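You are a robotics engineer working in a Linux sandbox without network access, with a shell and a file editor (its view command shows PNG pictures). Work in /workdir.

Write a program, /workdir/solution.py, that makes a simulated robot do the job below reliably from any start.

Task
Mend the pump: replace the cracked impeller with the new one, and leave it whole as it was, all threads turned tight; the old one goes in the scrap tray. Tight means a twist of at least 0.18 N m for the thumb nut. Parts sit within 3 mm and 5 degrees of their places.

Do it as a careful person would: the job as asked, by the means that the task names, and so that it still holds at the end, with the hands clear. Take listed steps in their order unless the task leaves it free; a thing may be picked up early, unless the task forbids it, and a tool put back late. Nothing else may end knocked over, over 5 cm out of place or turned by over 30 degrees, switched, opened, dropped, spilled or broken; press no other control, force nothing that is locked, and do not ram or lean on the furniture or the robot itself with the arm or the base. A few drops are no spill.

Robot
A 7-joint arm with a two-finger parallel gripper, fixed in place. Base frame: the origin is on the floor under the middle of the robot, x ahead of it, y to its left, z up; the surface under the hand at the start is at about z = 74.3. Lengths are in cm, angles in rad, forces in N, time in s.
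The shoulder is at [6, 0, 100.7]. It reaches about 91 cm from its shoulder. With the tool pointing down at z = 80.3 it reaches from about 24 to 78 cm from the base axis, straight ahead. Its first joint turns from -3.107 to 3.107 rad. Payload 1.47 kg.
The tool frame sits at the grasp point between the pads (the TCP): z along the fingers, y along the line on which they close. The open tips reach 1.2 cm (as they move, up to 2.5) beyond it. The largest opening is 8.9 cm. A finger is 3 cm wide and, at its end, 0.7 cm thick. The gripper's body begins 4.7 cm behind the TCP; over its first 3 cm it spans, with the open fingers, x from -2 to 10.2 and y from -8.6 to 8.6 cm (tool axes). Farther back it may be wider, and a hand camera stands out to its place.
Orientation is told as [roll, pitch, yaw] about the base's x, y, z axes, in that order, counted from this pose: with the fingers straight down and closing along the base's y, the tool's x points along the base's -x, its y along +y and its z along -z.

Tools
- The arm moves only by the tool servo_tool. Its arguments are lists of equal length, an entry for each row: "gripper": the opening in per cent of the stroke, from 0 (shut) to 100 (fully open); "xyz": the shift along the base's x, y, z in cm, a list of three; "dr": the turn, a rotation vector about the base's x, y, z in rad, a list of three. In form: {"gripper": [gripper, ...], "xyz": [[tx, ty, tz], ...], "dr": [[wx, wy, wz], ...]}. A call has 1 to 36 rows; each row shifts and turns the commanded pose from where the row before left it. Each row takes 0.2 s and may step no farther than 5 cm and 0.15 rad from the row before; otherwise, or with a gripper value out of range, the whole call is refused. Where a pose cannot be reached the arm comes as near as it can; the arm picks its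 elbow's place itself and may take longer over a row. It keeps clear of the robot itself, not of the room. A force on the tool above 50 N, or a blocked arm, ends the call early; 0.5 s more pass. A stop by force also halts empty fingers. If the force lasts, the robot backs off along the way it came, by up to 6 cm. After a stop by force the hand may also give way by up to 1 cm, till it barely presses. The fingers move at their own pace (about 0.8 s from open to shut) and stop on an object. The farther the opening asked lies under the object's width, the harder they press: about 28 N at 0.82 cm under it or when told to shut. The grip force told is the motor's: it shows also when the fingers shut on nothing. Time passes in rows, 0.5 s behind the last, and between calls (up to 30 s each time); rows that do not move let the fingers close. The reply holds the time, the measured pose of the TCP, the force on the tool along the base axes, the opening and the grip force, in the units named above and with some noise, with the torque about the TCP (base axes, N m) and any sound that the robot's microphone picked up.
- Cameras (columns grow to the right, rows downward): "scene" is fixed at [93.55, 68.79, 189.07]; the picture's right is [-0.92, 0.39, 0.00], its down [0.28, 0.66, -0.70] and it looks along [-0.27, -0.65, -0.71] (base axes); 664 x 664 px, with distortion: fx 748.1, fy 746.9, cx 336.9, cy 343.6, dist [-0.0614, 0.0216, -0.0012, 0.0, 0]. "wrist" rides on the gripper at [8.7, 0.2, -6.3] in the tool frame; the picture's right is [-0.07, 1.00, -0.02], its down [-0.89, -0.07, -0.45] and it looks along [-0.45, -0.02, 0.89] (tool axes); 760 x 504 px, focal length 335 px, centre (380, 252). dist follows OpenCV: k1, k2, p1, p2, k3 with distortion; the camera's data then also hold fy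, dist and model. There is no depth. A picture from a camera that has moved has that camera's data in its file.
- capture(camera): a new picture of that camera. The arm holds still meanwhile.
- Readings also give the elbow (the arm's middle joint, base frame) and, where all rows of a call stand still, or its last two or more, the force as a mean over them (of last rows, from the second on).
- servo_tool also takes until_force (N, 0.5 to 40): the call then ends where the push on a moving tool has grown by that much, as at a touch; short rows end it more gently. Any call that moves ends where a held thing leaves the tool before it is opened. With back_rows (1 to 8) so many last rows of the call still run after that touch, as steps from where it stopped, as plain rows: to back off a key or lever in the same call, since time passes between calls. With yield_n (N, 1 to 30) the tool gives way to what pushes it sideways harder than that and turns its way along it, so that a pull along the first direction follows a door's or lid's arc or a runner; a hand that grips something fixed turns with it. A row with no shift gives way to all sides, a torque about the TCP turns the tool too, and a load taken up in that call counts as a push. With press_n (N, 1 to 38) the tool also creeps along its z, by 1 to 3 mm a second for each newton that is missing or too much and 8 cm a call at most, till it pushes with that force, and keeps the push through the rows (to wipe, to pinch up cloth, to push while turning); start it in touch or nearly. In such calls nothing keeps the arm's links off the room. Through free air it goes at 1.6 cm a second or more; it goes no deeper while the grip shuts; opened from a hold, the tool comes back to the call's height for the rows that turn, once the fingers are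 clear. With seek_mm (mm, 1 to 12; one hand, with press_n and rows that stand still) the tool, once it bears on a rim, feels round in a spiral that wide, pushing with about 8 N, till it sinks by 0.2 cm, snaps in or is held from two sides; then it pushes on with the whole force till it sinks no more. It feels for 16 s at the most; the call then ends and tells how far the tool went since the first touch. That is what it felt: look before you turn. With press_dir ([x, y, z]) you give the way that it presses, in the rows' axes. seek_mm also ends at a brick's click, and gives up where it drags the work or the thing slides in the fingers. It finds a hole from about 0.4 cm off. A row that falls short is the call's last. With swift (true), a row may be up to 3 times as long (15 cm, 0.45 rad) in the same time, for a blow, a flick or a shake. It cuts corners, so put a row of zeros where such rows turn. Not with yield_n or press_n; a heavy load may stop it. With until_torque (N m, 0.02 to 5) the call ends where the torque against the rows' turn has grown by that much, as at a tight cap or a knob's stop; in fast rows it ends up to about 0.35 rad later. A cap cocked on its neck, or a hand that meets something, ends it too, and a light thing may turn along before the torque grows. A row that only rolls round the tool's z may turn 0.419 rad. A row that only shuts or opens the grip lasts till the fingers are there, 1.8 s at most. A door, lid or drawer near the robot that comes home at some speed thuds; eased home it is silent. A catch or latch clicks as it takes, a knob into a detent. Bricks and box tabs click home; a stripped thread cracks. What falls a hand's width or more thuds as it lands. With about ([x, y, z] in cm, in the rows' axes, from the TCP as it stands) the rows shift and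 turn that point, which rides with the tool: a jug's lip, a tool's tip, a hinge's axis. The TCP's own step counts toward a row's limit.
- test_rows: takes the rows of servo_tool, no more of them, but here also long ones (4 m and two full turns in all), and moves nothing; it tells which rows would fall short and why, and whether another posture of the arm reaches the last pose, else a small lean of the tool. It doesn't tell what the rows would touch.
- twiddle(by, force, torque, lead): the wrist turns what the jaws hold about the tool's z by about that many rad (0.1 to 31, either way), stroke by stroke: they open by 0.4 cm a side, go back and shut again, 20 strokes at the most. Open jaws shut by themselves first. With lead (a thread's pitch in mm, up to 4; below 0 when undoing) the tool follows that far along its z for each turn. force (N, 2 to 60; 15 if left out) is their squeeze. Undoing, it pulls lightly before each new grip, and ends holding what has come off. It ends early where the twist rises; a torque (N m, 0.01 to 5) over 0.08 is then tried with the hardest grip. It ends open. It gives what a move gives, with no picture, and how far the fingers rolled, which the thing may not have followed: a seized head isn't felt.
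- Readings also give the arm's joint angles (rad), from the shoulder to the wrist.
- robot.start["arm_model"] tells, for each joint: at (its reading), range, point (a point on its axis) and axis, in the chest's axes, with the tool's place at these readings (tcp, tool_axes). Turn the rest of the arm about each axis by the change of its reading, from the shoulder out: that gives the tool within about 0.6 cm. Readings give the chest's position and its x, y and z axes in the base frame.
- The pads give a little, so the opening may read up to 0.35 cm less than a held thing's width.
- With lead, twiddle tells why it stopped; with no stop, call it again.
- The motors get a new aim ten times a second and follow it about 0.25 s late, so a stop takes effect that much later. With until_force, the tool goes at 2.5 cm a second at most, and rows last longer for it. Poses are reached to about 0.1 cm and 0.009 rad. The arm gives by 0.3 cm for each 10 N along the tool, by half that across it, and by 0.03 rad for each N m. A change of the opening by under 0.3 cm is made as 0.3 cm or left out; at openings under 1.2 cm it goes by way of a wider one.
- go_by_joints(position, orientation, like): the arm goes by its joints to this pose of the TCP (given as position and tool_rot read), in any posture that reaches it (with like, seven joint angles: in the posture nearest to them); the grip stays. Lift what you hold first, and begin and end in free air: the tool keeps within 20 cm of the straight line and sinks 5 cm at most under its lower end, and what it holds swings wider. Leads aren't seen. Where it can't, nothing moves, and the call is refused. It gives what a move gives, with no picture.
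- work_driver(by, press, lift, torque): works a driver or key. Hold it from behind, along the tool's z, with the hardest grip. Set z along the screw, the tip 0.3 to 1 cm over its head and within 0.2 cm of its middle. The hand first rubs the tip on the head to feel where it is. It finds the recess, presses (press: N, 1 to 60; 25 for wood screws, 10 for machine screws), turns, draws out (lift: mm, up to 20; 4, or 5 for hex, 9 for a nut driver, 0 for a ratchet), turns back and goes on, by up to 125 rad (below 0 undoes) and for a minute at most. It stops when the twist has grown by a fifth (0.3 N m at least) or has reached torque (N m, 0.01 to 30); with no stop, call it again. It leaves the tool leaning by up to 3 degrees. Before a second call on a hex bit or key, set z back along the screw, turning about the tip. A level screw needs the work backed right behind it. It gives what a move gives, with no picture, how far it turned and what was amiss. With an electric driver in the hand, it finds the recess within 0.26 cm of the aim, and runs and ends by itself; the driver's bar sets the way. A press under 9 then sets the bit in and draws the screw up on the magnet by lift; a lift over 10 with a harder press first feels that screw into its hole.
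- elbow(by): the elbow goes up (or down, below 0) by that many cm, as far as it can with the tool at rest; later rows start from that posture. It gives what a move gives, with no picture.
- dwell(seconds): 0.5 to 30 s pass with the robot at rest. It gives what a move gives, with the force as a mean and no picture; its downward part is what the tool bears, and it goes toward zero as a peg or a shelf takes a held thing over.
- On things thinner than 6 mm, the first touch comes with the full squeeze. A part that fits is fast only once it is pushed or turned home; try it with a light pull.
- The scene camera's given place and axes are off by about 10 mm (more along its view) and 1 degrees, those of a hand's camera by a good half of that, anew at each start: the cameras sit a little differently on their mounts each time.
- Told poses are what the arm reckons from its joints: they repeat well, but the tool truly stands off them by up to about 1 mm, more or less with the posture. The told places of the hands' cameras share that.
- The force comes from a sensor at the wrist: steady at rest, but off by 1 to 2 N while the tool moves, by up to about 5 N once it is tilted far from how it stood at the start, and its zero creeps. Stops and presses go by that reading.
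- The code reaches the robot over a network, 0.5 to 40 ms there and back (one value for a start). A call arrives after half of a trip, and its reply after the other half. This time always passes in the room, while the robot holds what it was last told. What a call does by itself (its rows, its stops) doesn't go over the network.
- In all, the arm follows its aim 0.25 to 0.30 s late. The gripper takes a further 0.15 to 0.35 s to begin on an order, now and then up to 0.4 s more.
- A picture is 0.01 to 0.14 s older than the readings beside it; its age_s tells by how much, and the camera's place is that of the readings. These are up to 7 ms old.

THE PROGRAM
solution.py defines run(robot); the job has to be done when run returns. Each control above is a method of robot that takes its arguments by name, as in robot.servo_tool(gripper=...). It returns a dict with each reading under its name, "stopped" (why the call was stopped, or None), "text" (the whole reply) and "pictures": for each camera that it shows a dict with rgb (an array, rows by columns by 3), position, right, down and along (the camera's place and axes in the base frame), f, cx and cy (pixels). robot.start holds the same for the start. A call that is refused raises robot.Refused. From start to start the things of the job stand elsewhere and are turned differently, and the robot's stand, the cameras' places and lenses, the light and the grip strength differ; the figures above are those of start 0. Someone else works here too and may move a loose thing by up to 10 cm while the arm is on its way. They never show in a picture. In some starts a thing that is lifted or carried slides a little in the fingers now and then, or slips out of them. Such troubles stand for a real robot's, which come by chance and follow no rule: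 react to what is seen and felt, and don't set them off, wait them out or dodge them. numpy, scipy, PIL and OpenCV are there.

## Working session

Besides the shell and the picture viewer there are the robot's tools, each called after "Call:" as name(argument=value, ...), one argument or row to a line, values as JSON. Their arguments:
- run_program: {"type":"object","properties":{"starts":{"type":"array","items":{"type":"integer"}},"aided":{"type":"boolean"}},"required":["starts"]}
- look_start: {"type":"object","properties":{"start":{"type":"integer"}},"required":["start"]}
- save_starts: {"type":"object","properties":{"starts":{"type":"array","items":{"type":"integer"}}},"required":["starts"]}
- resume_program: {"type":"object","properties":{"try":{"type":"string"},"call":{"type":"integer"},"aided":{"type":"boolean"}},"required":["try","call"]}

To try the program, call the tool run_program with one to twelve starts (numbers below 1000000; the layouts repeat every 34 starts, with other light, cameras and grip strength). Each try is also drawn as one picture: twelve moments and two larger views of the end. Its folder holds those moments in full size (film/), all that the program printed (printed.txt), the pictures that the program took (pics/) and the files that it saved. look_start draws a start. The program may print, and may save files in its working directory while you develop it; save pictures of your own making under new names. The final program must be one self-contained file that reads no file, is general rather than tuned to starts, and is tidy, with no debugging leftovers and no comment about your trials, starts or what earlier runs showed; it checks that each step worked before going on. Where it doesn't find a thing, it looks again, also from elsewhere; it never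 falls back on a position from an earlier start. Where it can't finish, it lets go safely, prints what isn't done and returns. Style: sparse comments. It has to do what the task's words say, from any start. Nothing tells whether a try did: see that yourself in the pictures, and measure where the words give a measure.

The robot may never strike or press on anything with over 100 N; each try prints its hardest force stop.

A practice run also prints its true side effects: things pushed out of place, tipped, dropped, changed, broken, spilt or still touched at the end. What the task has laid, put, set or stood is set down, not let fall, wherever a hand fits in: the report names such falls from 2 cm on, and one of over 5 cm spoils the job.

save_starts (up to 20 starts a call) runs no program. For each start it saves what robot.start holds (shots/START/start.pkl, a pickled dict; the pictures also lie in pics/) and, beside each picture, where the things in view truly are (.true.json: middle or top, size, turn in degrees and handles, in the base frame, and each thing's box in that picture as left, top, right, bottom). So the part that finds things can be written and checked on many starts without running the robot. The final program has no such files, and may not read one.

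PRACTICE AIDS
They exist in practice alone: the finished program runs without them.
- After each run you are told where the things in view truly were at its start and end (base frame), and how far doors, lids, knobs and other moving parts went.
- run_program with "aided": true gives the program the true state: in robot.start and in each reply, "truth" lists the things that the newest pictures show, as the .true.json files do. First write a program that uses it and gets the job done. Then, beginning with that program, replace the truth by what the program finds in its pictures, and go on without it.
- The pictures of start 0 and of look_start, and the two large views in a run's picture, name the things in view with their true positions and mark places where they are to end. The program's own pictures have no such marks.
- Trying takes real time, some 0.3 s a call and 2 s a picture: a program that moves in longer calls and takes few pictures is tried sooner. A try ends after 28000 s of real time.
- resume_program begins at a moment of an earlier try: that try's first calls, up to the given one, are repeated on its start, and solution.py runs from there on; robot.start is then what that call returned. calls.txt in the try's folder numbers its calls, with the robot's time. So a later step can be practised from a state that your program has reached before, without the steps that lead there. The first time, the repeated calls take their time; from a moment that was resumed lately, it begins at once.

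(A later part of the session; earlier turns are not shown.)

View /workdir/v/a.png

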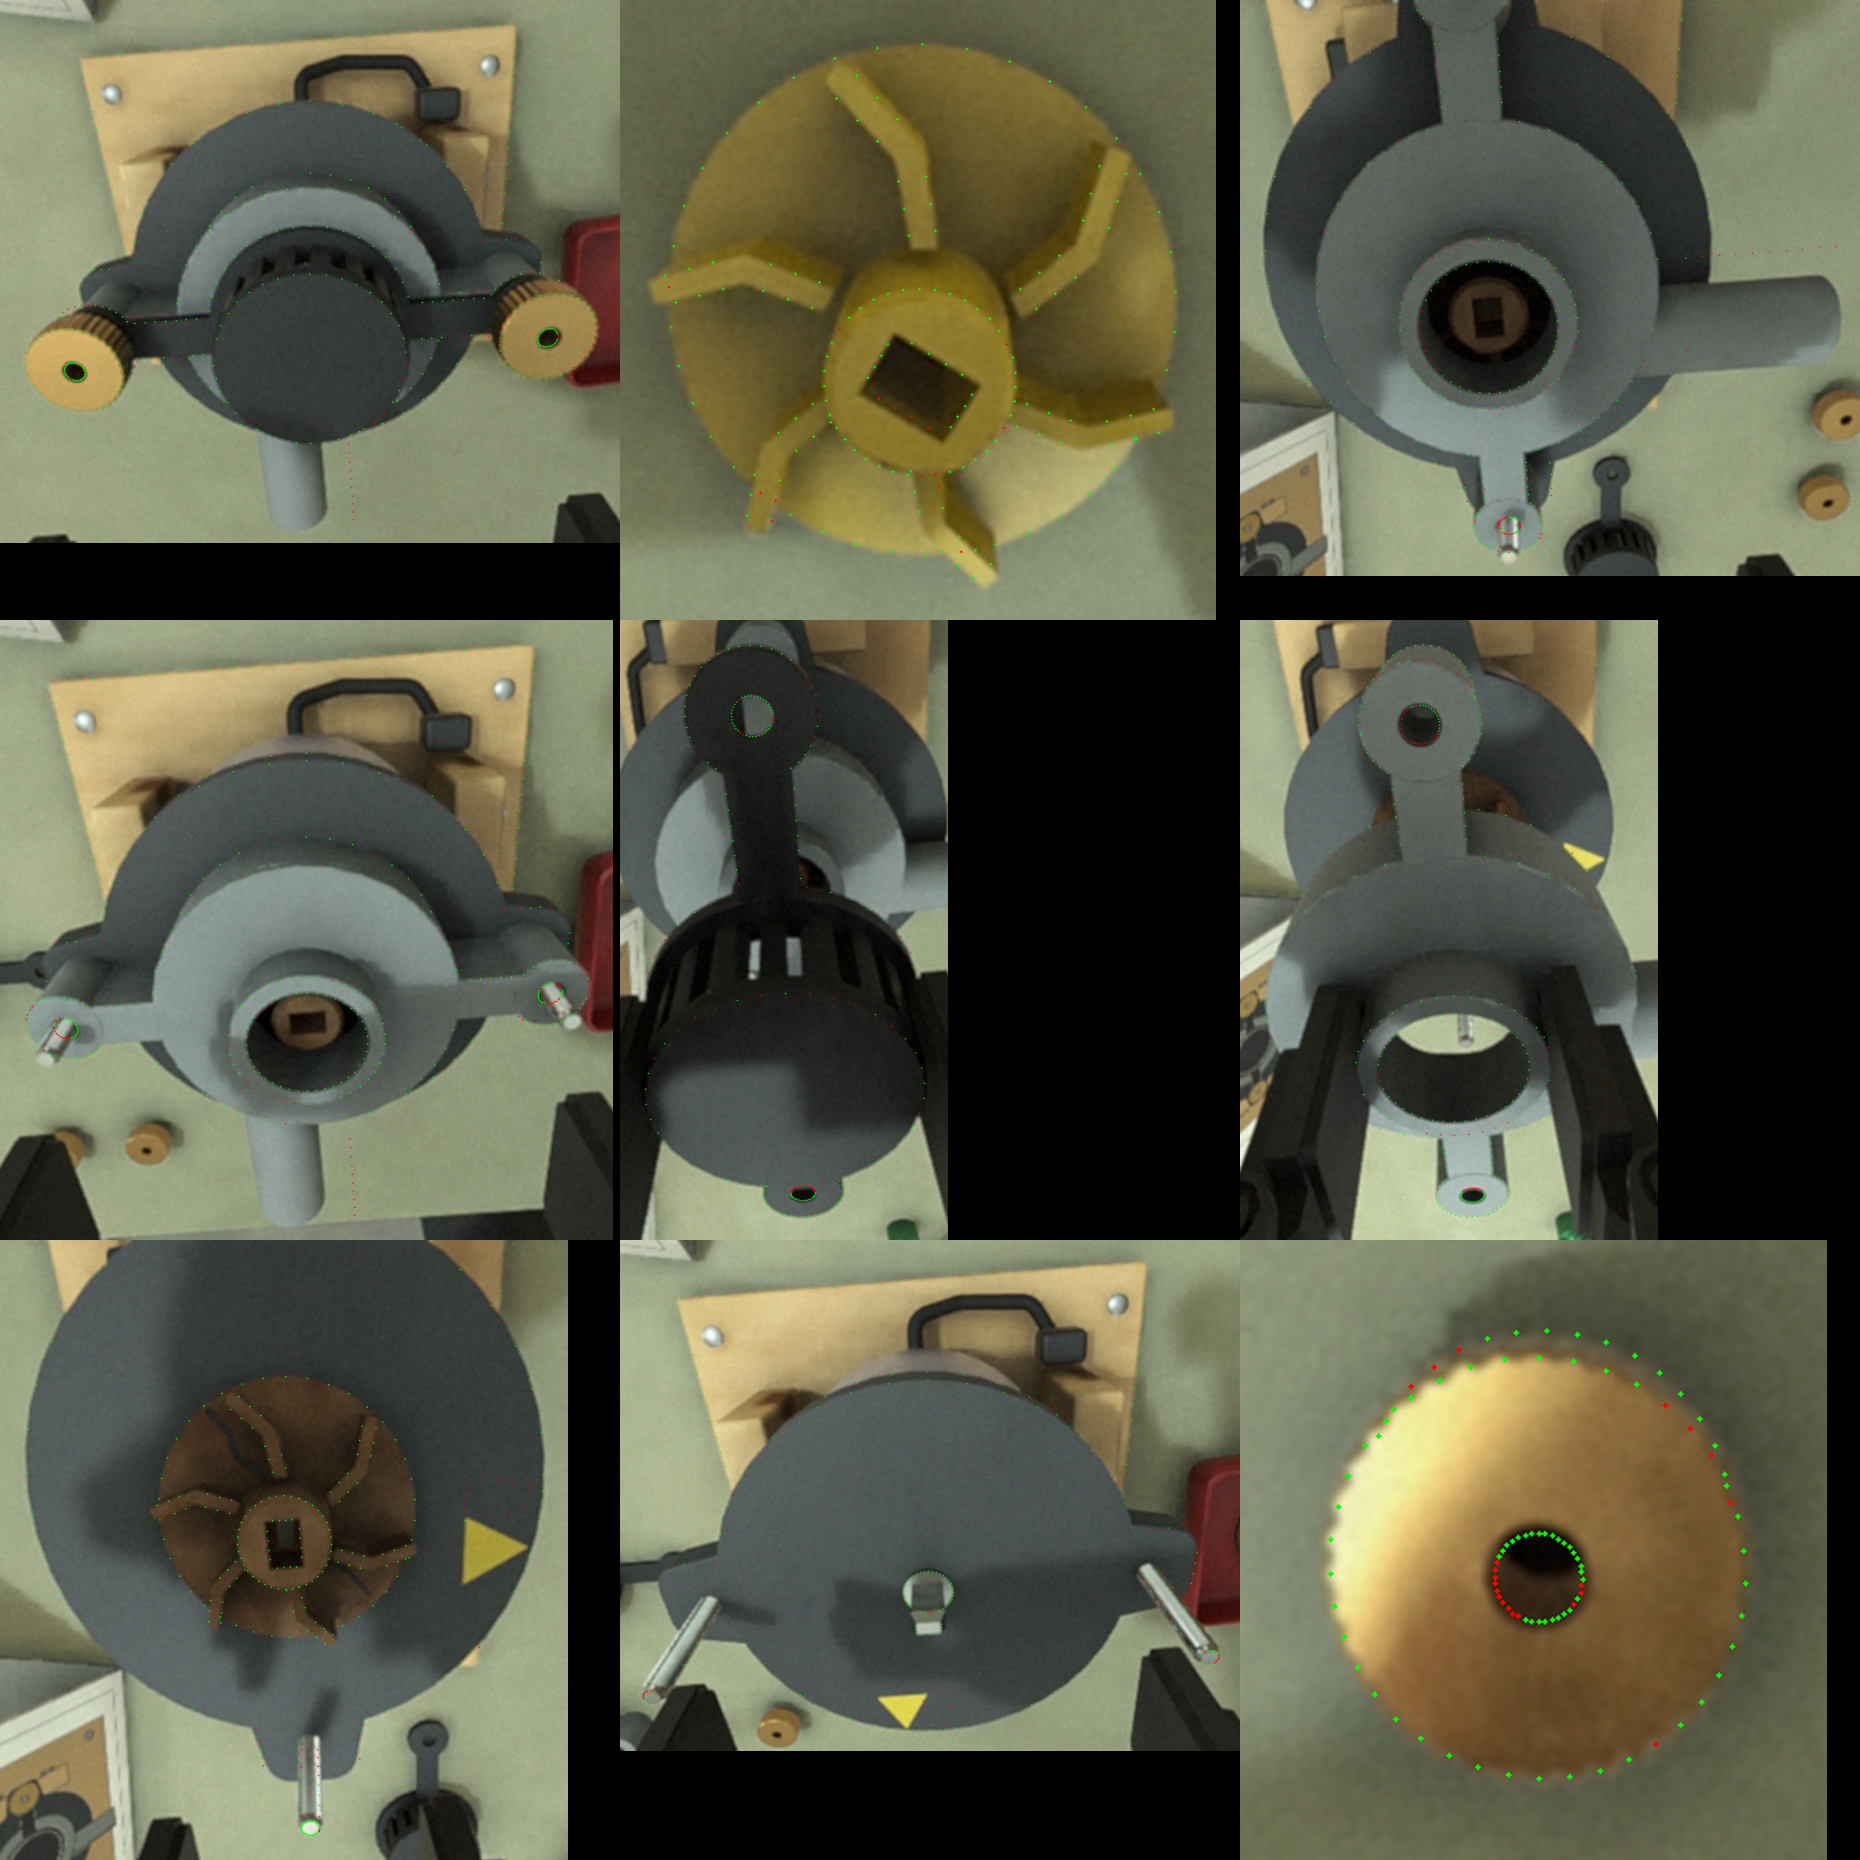

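```bash
cd /workdir && ls -la . src dev runs && cat src/p1_shapes.py
```

```text
.:
total 44
drwxr-xr-x  9 agent agent 4096 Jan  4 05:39 .
drwxr-xr-x 22 root  root  4096 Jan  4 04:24 ..
drwxr-xr-x  2 agent agent 4096 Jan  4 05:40 dev
drwxr-xr-x  2 agent agent 4096 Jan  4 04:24 pics
drwxr-xr-x 11 agent agent 4096 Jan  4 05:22 runs
drwxr-xr-x 36 agent agent 4096 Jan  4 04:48 shots
-rw-r--r--  1 agent agent 5146 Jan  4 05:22 solution.py
drwxr-xr-x  2 agent agent 4096 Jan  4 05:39 src
drwxr-xr-x  3 agent agent 4096 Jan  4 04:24 start0
drwxr-xr-x  2 agent agent 4096 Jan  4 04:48 v

dev:
total 48
drwxr-xr-x 2 agent agent 4096 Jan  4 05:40 .
drwxr-xr-x 9 agent agent 4096 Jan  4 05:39 ..
-rw-r--r-- 1 agent agent 1602 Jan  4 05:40 D.json
-rw-r--r-- 1 agent agent 3619 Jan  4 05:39 ba.py
-rw-r--r-- 1 agent agent 2996 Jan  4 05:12 base0.py
-rw-r--r-- 1 agent agent 3658 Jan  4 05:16 base1.py
-rw-r--r-- 1 agent agent 3614 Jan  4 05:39 dims.py
-rw-r--r-- 1 agent agent  592 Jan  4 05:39 m0.py
-rw-r--r-- 1 agent agent  374 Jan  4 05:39 m1.py
-rw-r--r-- 1 agent agent  667 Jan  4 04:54 mont.py
-rw-r--r-- 1 agent agent  176 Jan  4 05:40 mount0.npy
-rw-r--r-- 1 agent agent 1272 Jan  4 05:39 tools.py

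runs:
total 44
drwxr-xr-x 11 agent agent 4096 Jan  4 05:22 .
drwxr-xr-x  9 agent agent 4096 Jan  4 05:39 ..
drwxr-xr-x  4 agent agent 4096 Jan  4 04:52 003_start0
drwxr-xr-x  4 agent agent 4096 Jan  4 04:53 004_start0
drwxr-xr-x  4 agent agent 4096 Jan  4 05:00 005_start0
drwxr-xr-x  4 agent agent 4096 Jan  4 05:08 006_start0
drwxr-xr-x  4 agent agent 4096 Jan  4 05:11 007_start0
drwxr-xr-x  4 agent agent 4096 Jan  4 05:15 008_start0
drwxr-xr-x  4 agent agent 4096 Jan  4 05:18 009_start0
drwxr-xr-x  4 agent agent 4096 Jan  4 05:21 010_start0
drwxr-xr-x  4 agent agent 4096 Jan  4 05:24 011_start0

src:
total 24
drwxr-xr-x 2 agent agent 4096 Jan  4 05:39 .
drwxr-xr-x 9 agent agent 4096 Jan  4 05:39 ..
-rw-r--r-- 1 agent agent 5437 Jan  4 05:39 p1_shapes.py
-rw-r--r-- 1 agent agent 6685 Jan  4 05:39 p3_vision.py
"""Mends the pump: strips it, changes the impeller and builds it up again."""
import cv2
import numpy as np
from scipy.spatial.transform import Rotation

UP = np.array([0.0, 0.0, 1.0])
TOOL_DOWN = np.diag([-1.0, 1.0, -1.0])
STROKE = 8.88


def turn(vector):
    return Rotation.from_rotvec(vector).as_matrix()


def yaw_matrix(yaw):
    return turn(UP * yaw)


def heading(yaw):
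    return np.array([np.cos(yaw), np.sin(yaw), 0.0])


def wrap(angle, period=2 * np.pi):
    return (angle + period / 2) % period - period / 2


def unit(v):
    return v / np.maximum(np.linalg.norm(v, axis=-1, keepdims=True), 1e-9)


def at_height(point, z):
    return np.array([point[0], point[1], z], float)


def flat_distance(a, b):
    return float(np.hypot(a[0] - b[0], a[1] - b[1]))


def finger_reach(gap):
    """How far the fingertips stand beyond the TCP at this opening."""
    return float(np.interp(gap, [0, 1.8, 2.7, 4.0, 5.3, 7.1, 8.9],
                           [2.35, 2.44, 2.44, 2.33, 2.15, 1.76, 1.15]))


class Pose:
    def __init__(self, position, rotation=0.0, scale=1.0):
        self.p = np.array(position, float)
        self.R = yaw_matrix(rotation) if np.isscalar(rotation) else np.array(rotation, float)
        self.scale = scale

    @property
    def yaw(self):
        return float(np.arctan2(self.R[1, 0] - self.R[0, 1], self.R[0, 0] + self.R[1, 1]))

    @property
    def tilt(self):
        return float(np.arccos(np.clip(self.R[2, 2], -1, 1)))

    def to_world(self, points):
        return self.p + self.scale * np.asarray(points, float) @ self.R.T

    def to_local(self, points):
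        return (np.asarray(points, float) - self.p) @ self.R / self.scale

    def compose(self, other):
        return Pose(self.to_world(other.p), self.R @ other.R, self.scale * other.scale)

    def inverse(self):
        return Pose(self.to_local(np.zeros(3)), self.R.T, 1 / self.scale)

    def nudged(self, step):
        """Shifted (0:3), turned (3:6) in its own axes, and scaled (6)."""
        return Pose(self.p + self.R @ step[:3], self.R @ turn(step[3:6]), self.scale * (1 + step[6]))


# ---------------------------------------------------------------- shapes

class Shape:
    """Sample points on a thing's edges, and the solids that may hide them."""

    def __init__(self, spacing=0.25):
        self.spacing = spacing
        self.rows = np.zeros((0, 8))  # point, tangent, radius of a round outline, coaxial flag
        self.cylinders, self.boxes = [], []

    def _add(self, points, tangents, radius=0.0, coaxial=False):
        extra = np.tile([radius, float(coaxial)], (len(points), 1))
        self.rows = np.vstack([self.rows, np.hstack([points, tangents, extra])])

    def ring(self, x, z, r, y=0.0):
        count = 4 * max(4, round(1.5 * np.sqrt(r) / self.spacing))
        a = (np.arange(count) + 0.5) * 2 * np.pi / count
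        self._add(np.c_[x + r * np.cos(a), y + r * np.sin(a), np.full(count, z)],
                  np.c_[-np.sin(a), np.cos(a), np.zeros(count)], coaxial=x == 0 and y == 0)

    def line(self, a, b, count, radius=0.0):
        a, b = np.array(a, float), np.array(b, float)
        t = (np.arange(count)[:, None] + 1) / (count + 1)
        self._add(a + t * (b - a), np.tile(unit(b - a), (count, 1)), radius)

    def outline(self, corners, z, count):
        for a, b in zip(corners, np.roll(corners, 1, axis=0)):
            self.line([*a, z], [*b, z], count)

    def rod(self, a, b, r, count):
        self.line(a, b, count, r)
        self.line(a, b, count, -r)

    def cylinder(self, x, r, low, high, foot=False):
        self.cylinders.append((x, r, low, high))
        self.ring(x, high, r)
        if foot:
            self.ring(x, low, r)

    def box(self, low, high):
        self.boxes.append((np.array(low, float), np.array(high, float)))

    def include(self, other, x=0.0, z=0.0):
        shift = np.array([x, 0.0, z])
        rows = other.rows.copy()
        rows[:, :3] += shift
        rows[:, 7] *= x == 0
        self.rows = np.vstack([self.rows, rows])
        self.cylinders += [(cx + x, r, low + z, high + z) for cx, r, low, high in other.cylinders]
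        self.boxes += [(low + shift, high + shift) for low, high in other.boxes]

    def hides(self, points, eye, slack=0.04):
        """Which points lie in or behind a solid, seen from eye (all in the shape's frame)."""
        d = eye - points
        d = np.where(np.abs(d) < 1e-9, 1e-9, d)
        hidden = np.zeros(len(points), bool)
        for x, r, low, high in self.cylinders:
            q = points[:, :2] - [x, 0.0]
            tz = np.sort([(low + slack - points[:, 2]) / d[:, 2], (high - slack - points[:, 2]) / d[:, 2]], 0)
            first, last = np.maximum(tz[0], 0), np.minimum(tz[1], 1)
            nearest = np.clip(-(q * d[:, :2]).sum(1) / (d[:, :2] ** 2).sum(1), first, last)
            hidden |= (first < last) & (np.linalg.norm(q + nearest[:, None] * d[:, :2], axis=1) < r - slack)
        for low, high in self.boxes:
            t = np.sort([(low + slack - points) / d, (high - slack - points) / d], 0)
            hidden |= np.maximum(t[0].max(1), 0) < np.minimum(t[1].min(1), 1)
        return hidden

    def seen_from(self, eye):
        points, tangents = self.rows[:, :3], self.rows[:, 3:6]
        return points + self.rows[:, 6:7] * unit(np.cross(tangents, eye - points)), tangents


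def rectangle(x, y):
    return np.array([[x, y], [-x, y], [-x, -y], [x, -y]])
```

```bash
cd /workdir && cat src/p3_vision.py && cat dev/dims.py dev/m0.py dev/tools.py
```

```text
# ---------------------------------------------------------------- pictures

def fingers_shape(gap):
    """The fingers and their links, generously, in the tool's frame."""
    shape, tip = Shape(), finger_reach(gap)
    for side in (-1, 1):
        for width, half, end in ((1.0, 1.7, tip + 0.2), (1.8, 1.8, tip - 1.6), (5.5, 2.2, tip - 3.6)):
            y = sorted([side * (gap / 2 - 0.1), side * (gap / 2 + width)])
            shape.box([-half, y[0], -7.0], [half, y[1], end])
    return shape


class View:
    """A picture with its camera, and the hand as it stood then."""

    def __init__(self, picture, tool=None, gap=STROKE, mount=None):
        self.rgb = np.asarray(picture["rgb"], np.uint8)
        self.told = Pose(picture["position"],
                         np.column_stack([picture[k] for k in ("right", "down", "along")]))
        self.focal = np.array([picture["f"], picture.get("fy", picture["f"])], float)
        self.centre = np.array([picture["cx"], picture["cy"]], float) - 0.5
        self.lens = np.array(picture.get("dist", np.zeros(5)), float)
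        self.size = np.array(self.rgb.shape[1::-1])
        self.tool, self.gap = tool, gap
        self.mount = np.zeros(6) if mount is None else mount
        self.tone = np.log(cv2.GaussianBlur(self.rgb.astype(np.float32), (0, 0), 0.7) + 25)
        self.fields = {}

    def camera(self, mount=None):
        return self.told.nudged(np.r_[self.mount if mount is None else mount, 0])

    def project(self, points, camera=None):
        q = (camera or self.camera()).to_local(points)
        xy = q[..., :2] / np.maximum(q[..., 2:], 0.1)
        if self.lens.any():
            k1, k2, p1, p2, k3 = self.lens
            x, y = np.clip(xy[..., 0], -2, 2), np.clip(xy[..., 1], -2, 2)
            r2 = x * x + y * y
            k = 1 + r2 * (k1 + r2 * (k2 + r2 * k3))
            xy = np.stack([x * k + 2 * p1 * x * y + p2 * (r2 + 2 * x * x),
                           y * k + 2 * p2 * x * y + p1 * (r2 + 2 * y * y)], -1)
        return xy * self.focal + self.centre

    def shows(self, points, margin=3):
        """Which points are in the frame and not behind the fingers."""
        px = self.project(points)
        inside = ((px > margin) & (px < self.size - 1 - margin)).all(-1)
        if self.tool is not None:
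            eye = self.tool.to_local(self.camera().p)
            inside &= ~fingers_shape(self.gap).hides(self.tool.to_local(points), eye)
        return inside

    def sample(self, image, px):
        px = px.astype(np.float32)
        return cv2.remap(image, px[..., 0], px[..., 1], cv2.INTER_LINEAR, borderMode=cv2.BORDER_REPLICATE)

    def edge_field(self, blur):
        """Edge direction as a double-angle vector, of length up to 1."""
        if blur not in self.fields:
            gx = cv2.Sobel(self.tone, cv2.CV_32F, 1, 0, scale=1 / 8)
            gy = cv2.Sobel(self.tone, cv2.CV_32F, 0, 1, scale=1 / 8)
            parts = np.dstack([(gx * gx - gy * gy).mean(2), (2 * gx * gy).mean(2), (gx * gx + gy * gy).mean(2)])
            parts = cv2.GaussianBlur(parts, (0, 0), blur)
            self.fields[blur] = parts[..., :2] / (parts[..., 2:] + 4 * np.median(parts[..., 2]) + 3e-5)
        return self.fields[blur]


class Edges:
    """The edge points of a shape that a view should show."""

    def __init__(self, view, shape, pose):
        eye = pose.to_local(view.camera().p)
        points, tangents = shape.seen_from(eye)
        self.keep = ~shape.hides(points, eye) & view.shows(pose.to_world(points))
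        self.view, self.points, self.tangents = view, points[self.keep], tangents[self.keep]
        self.px = view.project(pose.to_world(self.points))
        self.along = unit(view.project(pose.to_world(self.points + 0.02 * self.tangents)) - self.px)
        self.normal = self.along[:, ::-1] * [1, -1]

    def match(self, reach):
        """Offset to the likeliest picture edge across each point, and its clearness (0 to 1)."""
        if not len(self.px):
            return np.zeros(0), np.zeros(0)
        steps = np.arange(-np.ceil(reach) - 1.5, np.ceil(reach) + 1.6, 0.5)
        across = self.px[:, None] + steps[:, None] * self.normal[:, None]
        profile = np.mean([self.view.sample(self.view.tone, across + k * self.along[:, None])
                           for k in (-2, -1, 0, 1, 2)], 0)
        slope = np.sqrt(((profile[:, 2:] - profile[:, :-2]) ** 2).mean(2))
        left, middle, right = slope[:, :-2], slope[:, 1:-1], slope[:, 2:]
        offset = steps[2:-2] + 0.25 * (right - left) / np.maximum(2 * middle - left - right, 1e-6)
        clear = np.where((middle >= left) & (middle > right), middle ** 2 / (middle ** 2 + 0.02 ** 2), 0)
        merit = clear * np.sqrt(middle) * np.exp(-0.5 * (offset / (0.6 * reach)) ** 2)
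        best = np.arange(len(merit)), merit.argmax(1)
        return np.where(merit[best] > 0, offset[best], 0), np.where(merit[best] > 0, clear[best], 0)


def fit(views, shape, start, spread, reaches=(6, 4, 3, 2, 2), mount_spread=None):
    """Moves a shape onto the pictures' edges. spread: how far each of Pose.nudged's seven
    values may be off. With mount_spread, the views' shared camera mount is fitted too."""
    spread = np.r_[spread, np.zeros(6) if mount_spread is None else mount_spread]
    free = np.flatnonzero(spread)
    x = np.r_[np.zeros(7), views[0].mount]
    for reach in reaches:
        pose = start.nudged(x)
        normal, gradient = np.diag(spread[free] ** -2.0), -x[free] / spread[free] ** 2
        for view in views:
            edges = Edges(view, shape, pose)
            offset, clear = edges.match(reach)
            columns = []
            for i in free:
                y = x + 1e-4 * (np.arange(13) == i)
                moved = view.project(start.nudged(y).to_world(edges.points), view.camera(y[7:] if i > 6 else None))
                columns.append(((moved - edges.px) * edges.normal).sum(1) / 1e-4)
            jacobian = np.column_stack(columns)
            weight = clear / (1 + (offset / (0.35 * reach)) ** 2)
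            normal = normal + jacobian.T @ (jacobian * weight[:, None])
            gradient = gradient + jacobian.T @ (offset * weight)
        x[free] += np.linalg.solve(normal, gradient)
        if mount_spread is not None:
            views[0].mount[:] = x[7:]
    return start.nudged(x)


def agreement(views, shape, pose):
    """The share of a shape's visible edge points that lie on an edge of the pictures."""
    marks = []
    for view in views:
        offset, clear = Edges(view, shape, pose).match(2)
        marks += list(clear * np.exp(-0.5 * (offset / 0.9) ** 2))
    return float(np.sum(marks) / max(len(marks), 0.3 * len(shape.rows)))


D=dict(stud=6.4, nut_r=1.28, nut_h=1.6, nut_hole=0.3,
 cap_r=2.6, cap_h=2.66, flange_r=3.0, s_ear_r=1.1, s_ear_h=0.48, s_hole=0.36, s_arm=0.55, flange_h=0.48,
 body_r=4.0, body_h=2.28, neck_r=1.9, neck_in=1.45, neck_h=3.7, h_ear_r=1.0, h_hole=0.36, h_arm=0.6, spout_r=1.05, spout_z=2.3, spout_end=8.4,
 disc_r=2.9, disc_h=0.25, hub_r=0.9, hub_h=2.6, bore_x=0.45, bore_y=0.33, vane_h=1.7,
 va0=0.0, va1=0.05, va2=0.35, vr0=1.0, vr1=2.0, vr2=2.85, vane_t=0.12,
 plate_r=5.9, plate_low=11.35, plate_z=12.15, board_x=10.0, board_y=8.0, board_z=1.2, screw_x=8.0, screw_y=6.0, lug_x=7.7, lug_y=1.35,
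 stud_top=15.7, stud_r=0.29, imp_z=12.35, tri_in=4.1, tri_out=5.6, tri_w=0.8, blade_x=0.4, blade_y=0.28, blade_top=13.8, collar_r=0.7)
def nut(d):
    s=Shape(); s.cylinder(0,d['nut_r'],0,d['nut_h'],foot=True); s.ring(0,d['nut_h'],d['nut_hole']); return s
def strainer(d):
    s=Shape(); s.cylinder(0,d['cap_r'],0,d['cap_h']); s.cylinder(0,d['flange_r'],0,d['flange_h'])
    for k in (-1,1):
        s.cylinder(k*d['stud'],d['s_ear_r'],0,d['s_ear_h']); s.ring(k*d['stud'],d['s_ear_h'],d['s_hole'])
        for y in (-1,1): s.line([k*3.0,y*d['s_arm'],d['s_ear_h']],[k*5.4,y*d['s_arm'],d['s_ear_h']],7)
    s.box([-6,-d['s_arm'],0],[6,d['s_arm'],d['s_ear_h']+0.1]); return s
def housing(d):
    s=Shape(); s.cylinder(0,d['body_r'],0,d['body_h'],foot=True); s.cylinder(0,d['neck_r'],0,d['neck_h']); s.ring(0,d['neck_h'],d['neck_in'])
    for k in (-1,1):
        s.cylinder(k*d['stud'],d['h_ear_r'],0,d['body_h'],foot=True); s.ring(k*d['stud'],d['body_h'],d['h_hole'])
        for y in (-1,1): s.line([k*4.0,y*d['h_arm'],d['body_h']],[k*5.6,y*d['h_arm'],d['body_h']],5)
        s.box([min(k*3.8,k*5.8),-d['h_arm'],0],[max(k*3.8,k*5.8),d['h_arm'],d['body_h']+0.1])
    s.rod([0,-4.2,d['spout_z']],[0,-d['spout_end'],d['spout_z']],d['spout_r'],10)
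    s.box([-0.9,-d['spout_end'],d['spout_z']-0.7],[0.9,-3.6,d['spout_z']+0.7]); return s
def impeller(d):
    s=Shape(); s.cylinder(0,d['disc_r'],0,d['disc_h']); s.cylinder(0,d['hub_r'],0,d['hub_h'])
    s.outline(rectangle(d['bore_x'],d['bore_y']),d['hub_h'],4)
    for k in range(6):
        P=[d['vr%d'%i]*heading(k*np.pi/3+d['va%d'%i])+UP*d['vane_h'] for i in range(3)]
        for a,b in zip(P,P[1:]):
            n=np.cross(UP,unit(b-a))*d['vane_t']
            s.line(a+n,b+n,3); s.line(a-n,b-n,3)
    return s
def motor(d,bare=True):
    s=Shape(); s.cylinder(0,d['plate_r'],d['plate_low'],d['plate_z'],foot=True); s.cylinders.append((0,5.3,0,11.5))
    s.outline(rectangle(d['board_x'],d['board_y']),d['board_z'],20)
    for k in (-1,1):
        s.line([k*d['lug_x'],-0.9,d['plate_z']],[k*d['lug_x'],0.9,d['plate_z']],4)
        for y in (-1,1): s.line([k*6.0,y*d['lug_y'],d['plate_z']],[k*7.4,y*d['lug_y'],d['plate_z']],4)
        if bare: s.rod([k*d['stud'],0,d['plate_z']],[k*d['stud'],0,d['stud_top']],d['stud_r'],8); s.ring(k*d['stud'],d['stud_top'],d['stud_r'])
        s.box([min(k*5,k*d['lug_x']),-d['lug_y'],11.3],[max(k*5,k*d['lug_x']),d['lug_y'],d['plate_z']+0.1])
    if bare: s.outline(np.array([[0,-d['tri_out']],[d['tri_w'],-d['tri_in']],[-d['tri_w'],-d['tri_in']]]),d['plate_z'],5)
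    return s
def pump(d,level):
    s=motor(d,level<2)
    if level==0: s.outline(rectangle(d['blade_x'],d['blade_y']),d['blade_top'],3); s.ring(0,d['imp_z'],d['collar_r'])
    if level==1: s.include(impeller(d),z=d['imp_z'])
    if level>=2: s.include(housing(d),z=d['plate_z'])
    if level>=3: s.include(strainer(d),z=d['plate_z']+d['body_h'])
    if level>=4:
        for k in (-1,1): s.include(nut(d),k*d['stud'],d['plate_z']+d['body_h']+d['s_ear_h'])
    return s
for f in ('src/p1_shapes.py','src/p3_vision.py','dev/dims.py','dev/tools.py'): exec(open(f).read())
# tool pose from the told camera
p0=pickle.load(open('shots/0/start.pkl','rb'))['pictures']['wrist']
cam0=Pose(p0['position'],np.column_stack([p0[k] for k in ('right','down','along')]))
T0=Pose([35.91,-23.28,114.12],TOOL_DOWN); cam2tool=cam0.inverse().compose(T0)
mount=np.zeros(6)
def V(run,n,gap):
    v=View(loadpic(f'runs/{run:03d}_start0/pics/{n:03d}_wrist.png'),mount=mount); v.tool=v.told.compose(cam2tool); v.gap=gap; return v
S=1.053
P=Pose([60.03,-29.77,74.3],np.radians(-133.5),S)
import json,glob,sys,os,pickle
from PIL import Image
def loadpic(path):
    d=json.load(open(path[:-4]+'.json')); d['rgb']=np.array(Image.open(path).convert('RGB')); return d
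def draw(view,shape,pose,sc=2,crop=True,img=None,pad=15):
    e=Edges(view,shape,pose); off,cl=e.match(2)
    im=cv2.resize(view.rgb,None,fx=sc,fy=sc,interpolation=cv2.INTER_CUBIC) if img is None else img
    for p,o,c in zip(e.px,off,cl):
        good=c*np.exp(-0.5*(o/0.9)**2)
        q=np.round((p+0.5)*sc-0.5).astype(int); cv2.circle(im,tuple(int(x) for x in q),1,(0,255,0) if good>0.5 else (255,0,0),-1)
    if crop and len(e.px):
        lo=np.maximum(e.px.min(0)-pad,0)*sc; hi=(e.px.max(0)+pad)*sc
        im=im[int(lo[1]):int(hi[1]),int(lo[0]):int(hi[0])]
    return im
def sheet(ims,out,cols=3,cell=600,labels=None):
    W=np.zeros((cell*((len(ims)+cols-1)//cols),cell*cols,3),np.uint8)
    for i,im in enumerate(ims):
        k=cell/max(im.shape[:2]); im=cv2.resize(im,(max(1,int(im.shape[1]*k)),max(1,int(im.shape[0]*k))),interpolation=cv2.INTER_AREA if k<1 else cv2.INTER_CUBIC)
        if labels: cv2.putText(im,str(labels[i]),(3,14),0,0.5,(255,0,255),1)
        W[(i//cols)*cell:(i//cols)*cell+im.shape[0],(i%cols)*cell:(i%cols)*cell+im.shape[1]]=im
    Image.fromarray(W).save(out)
```

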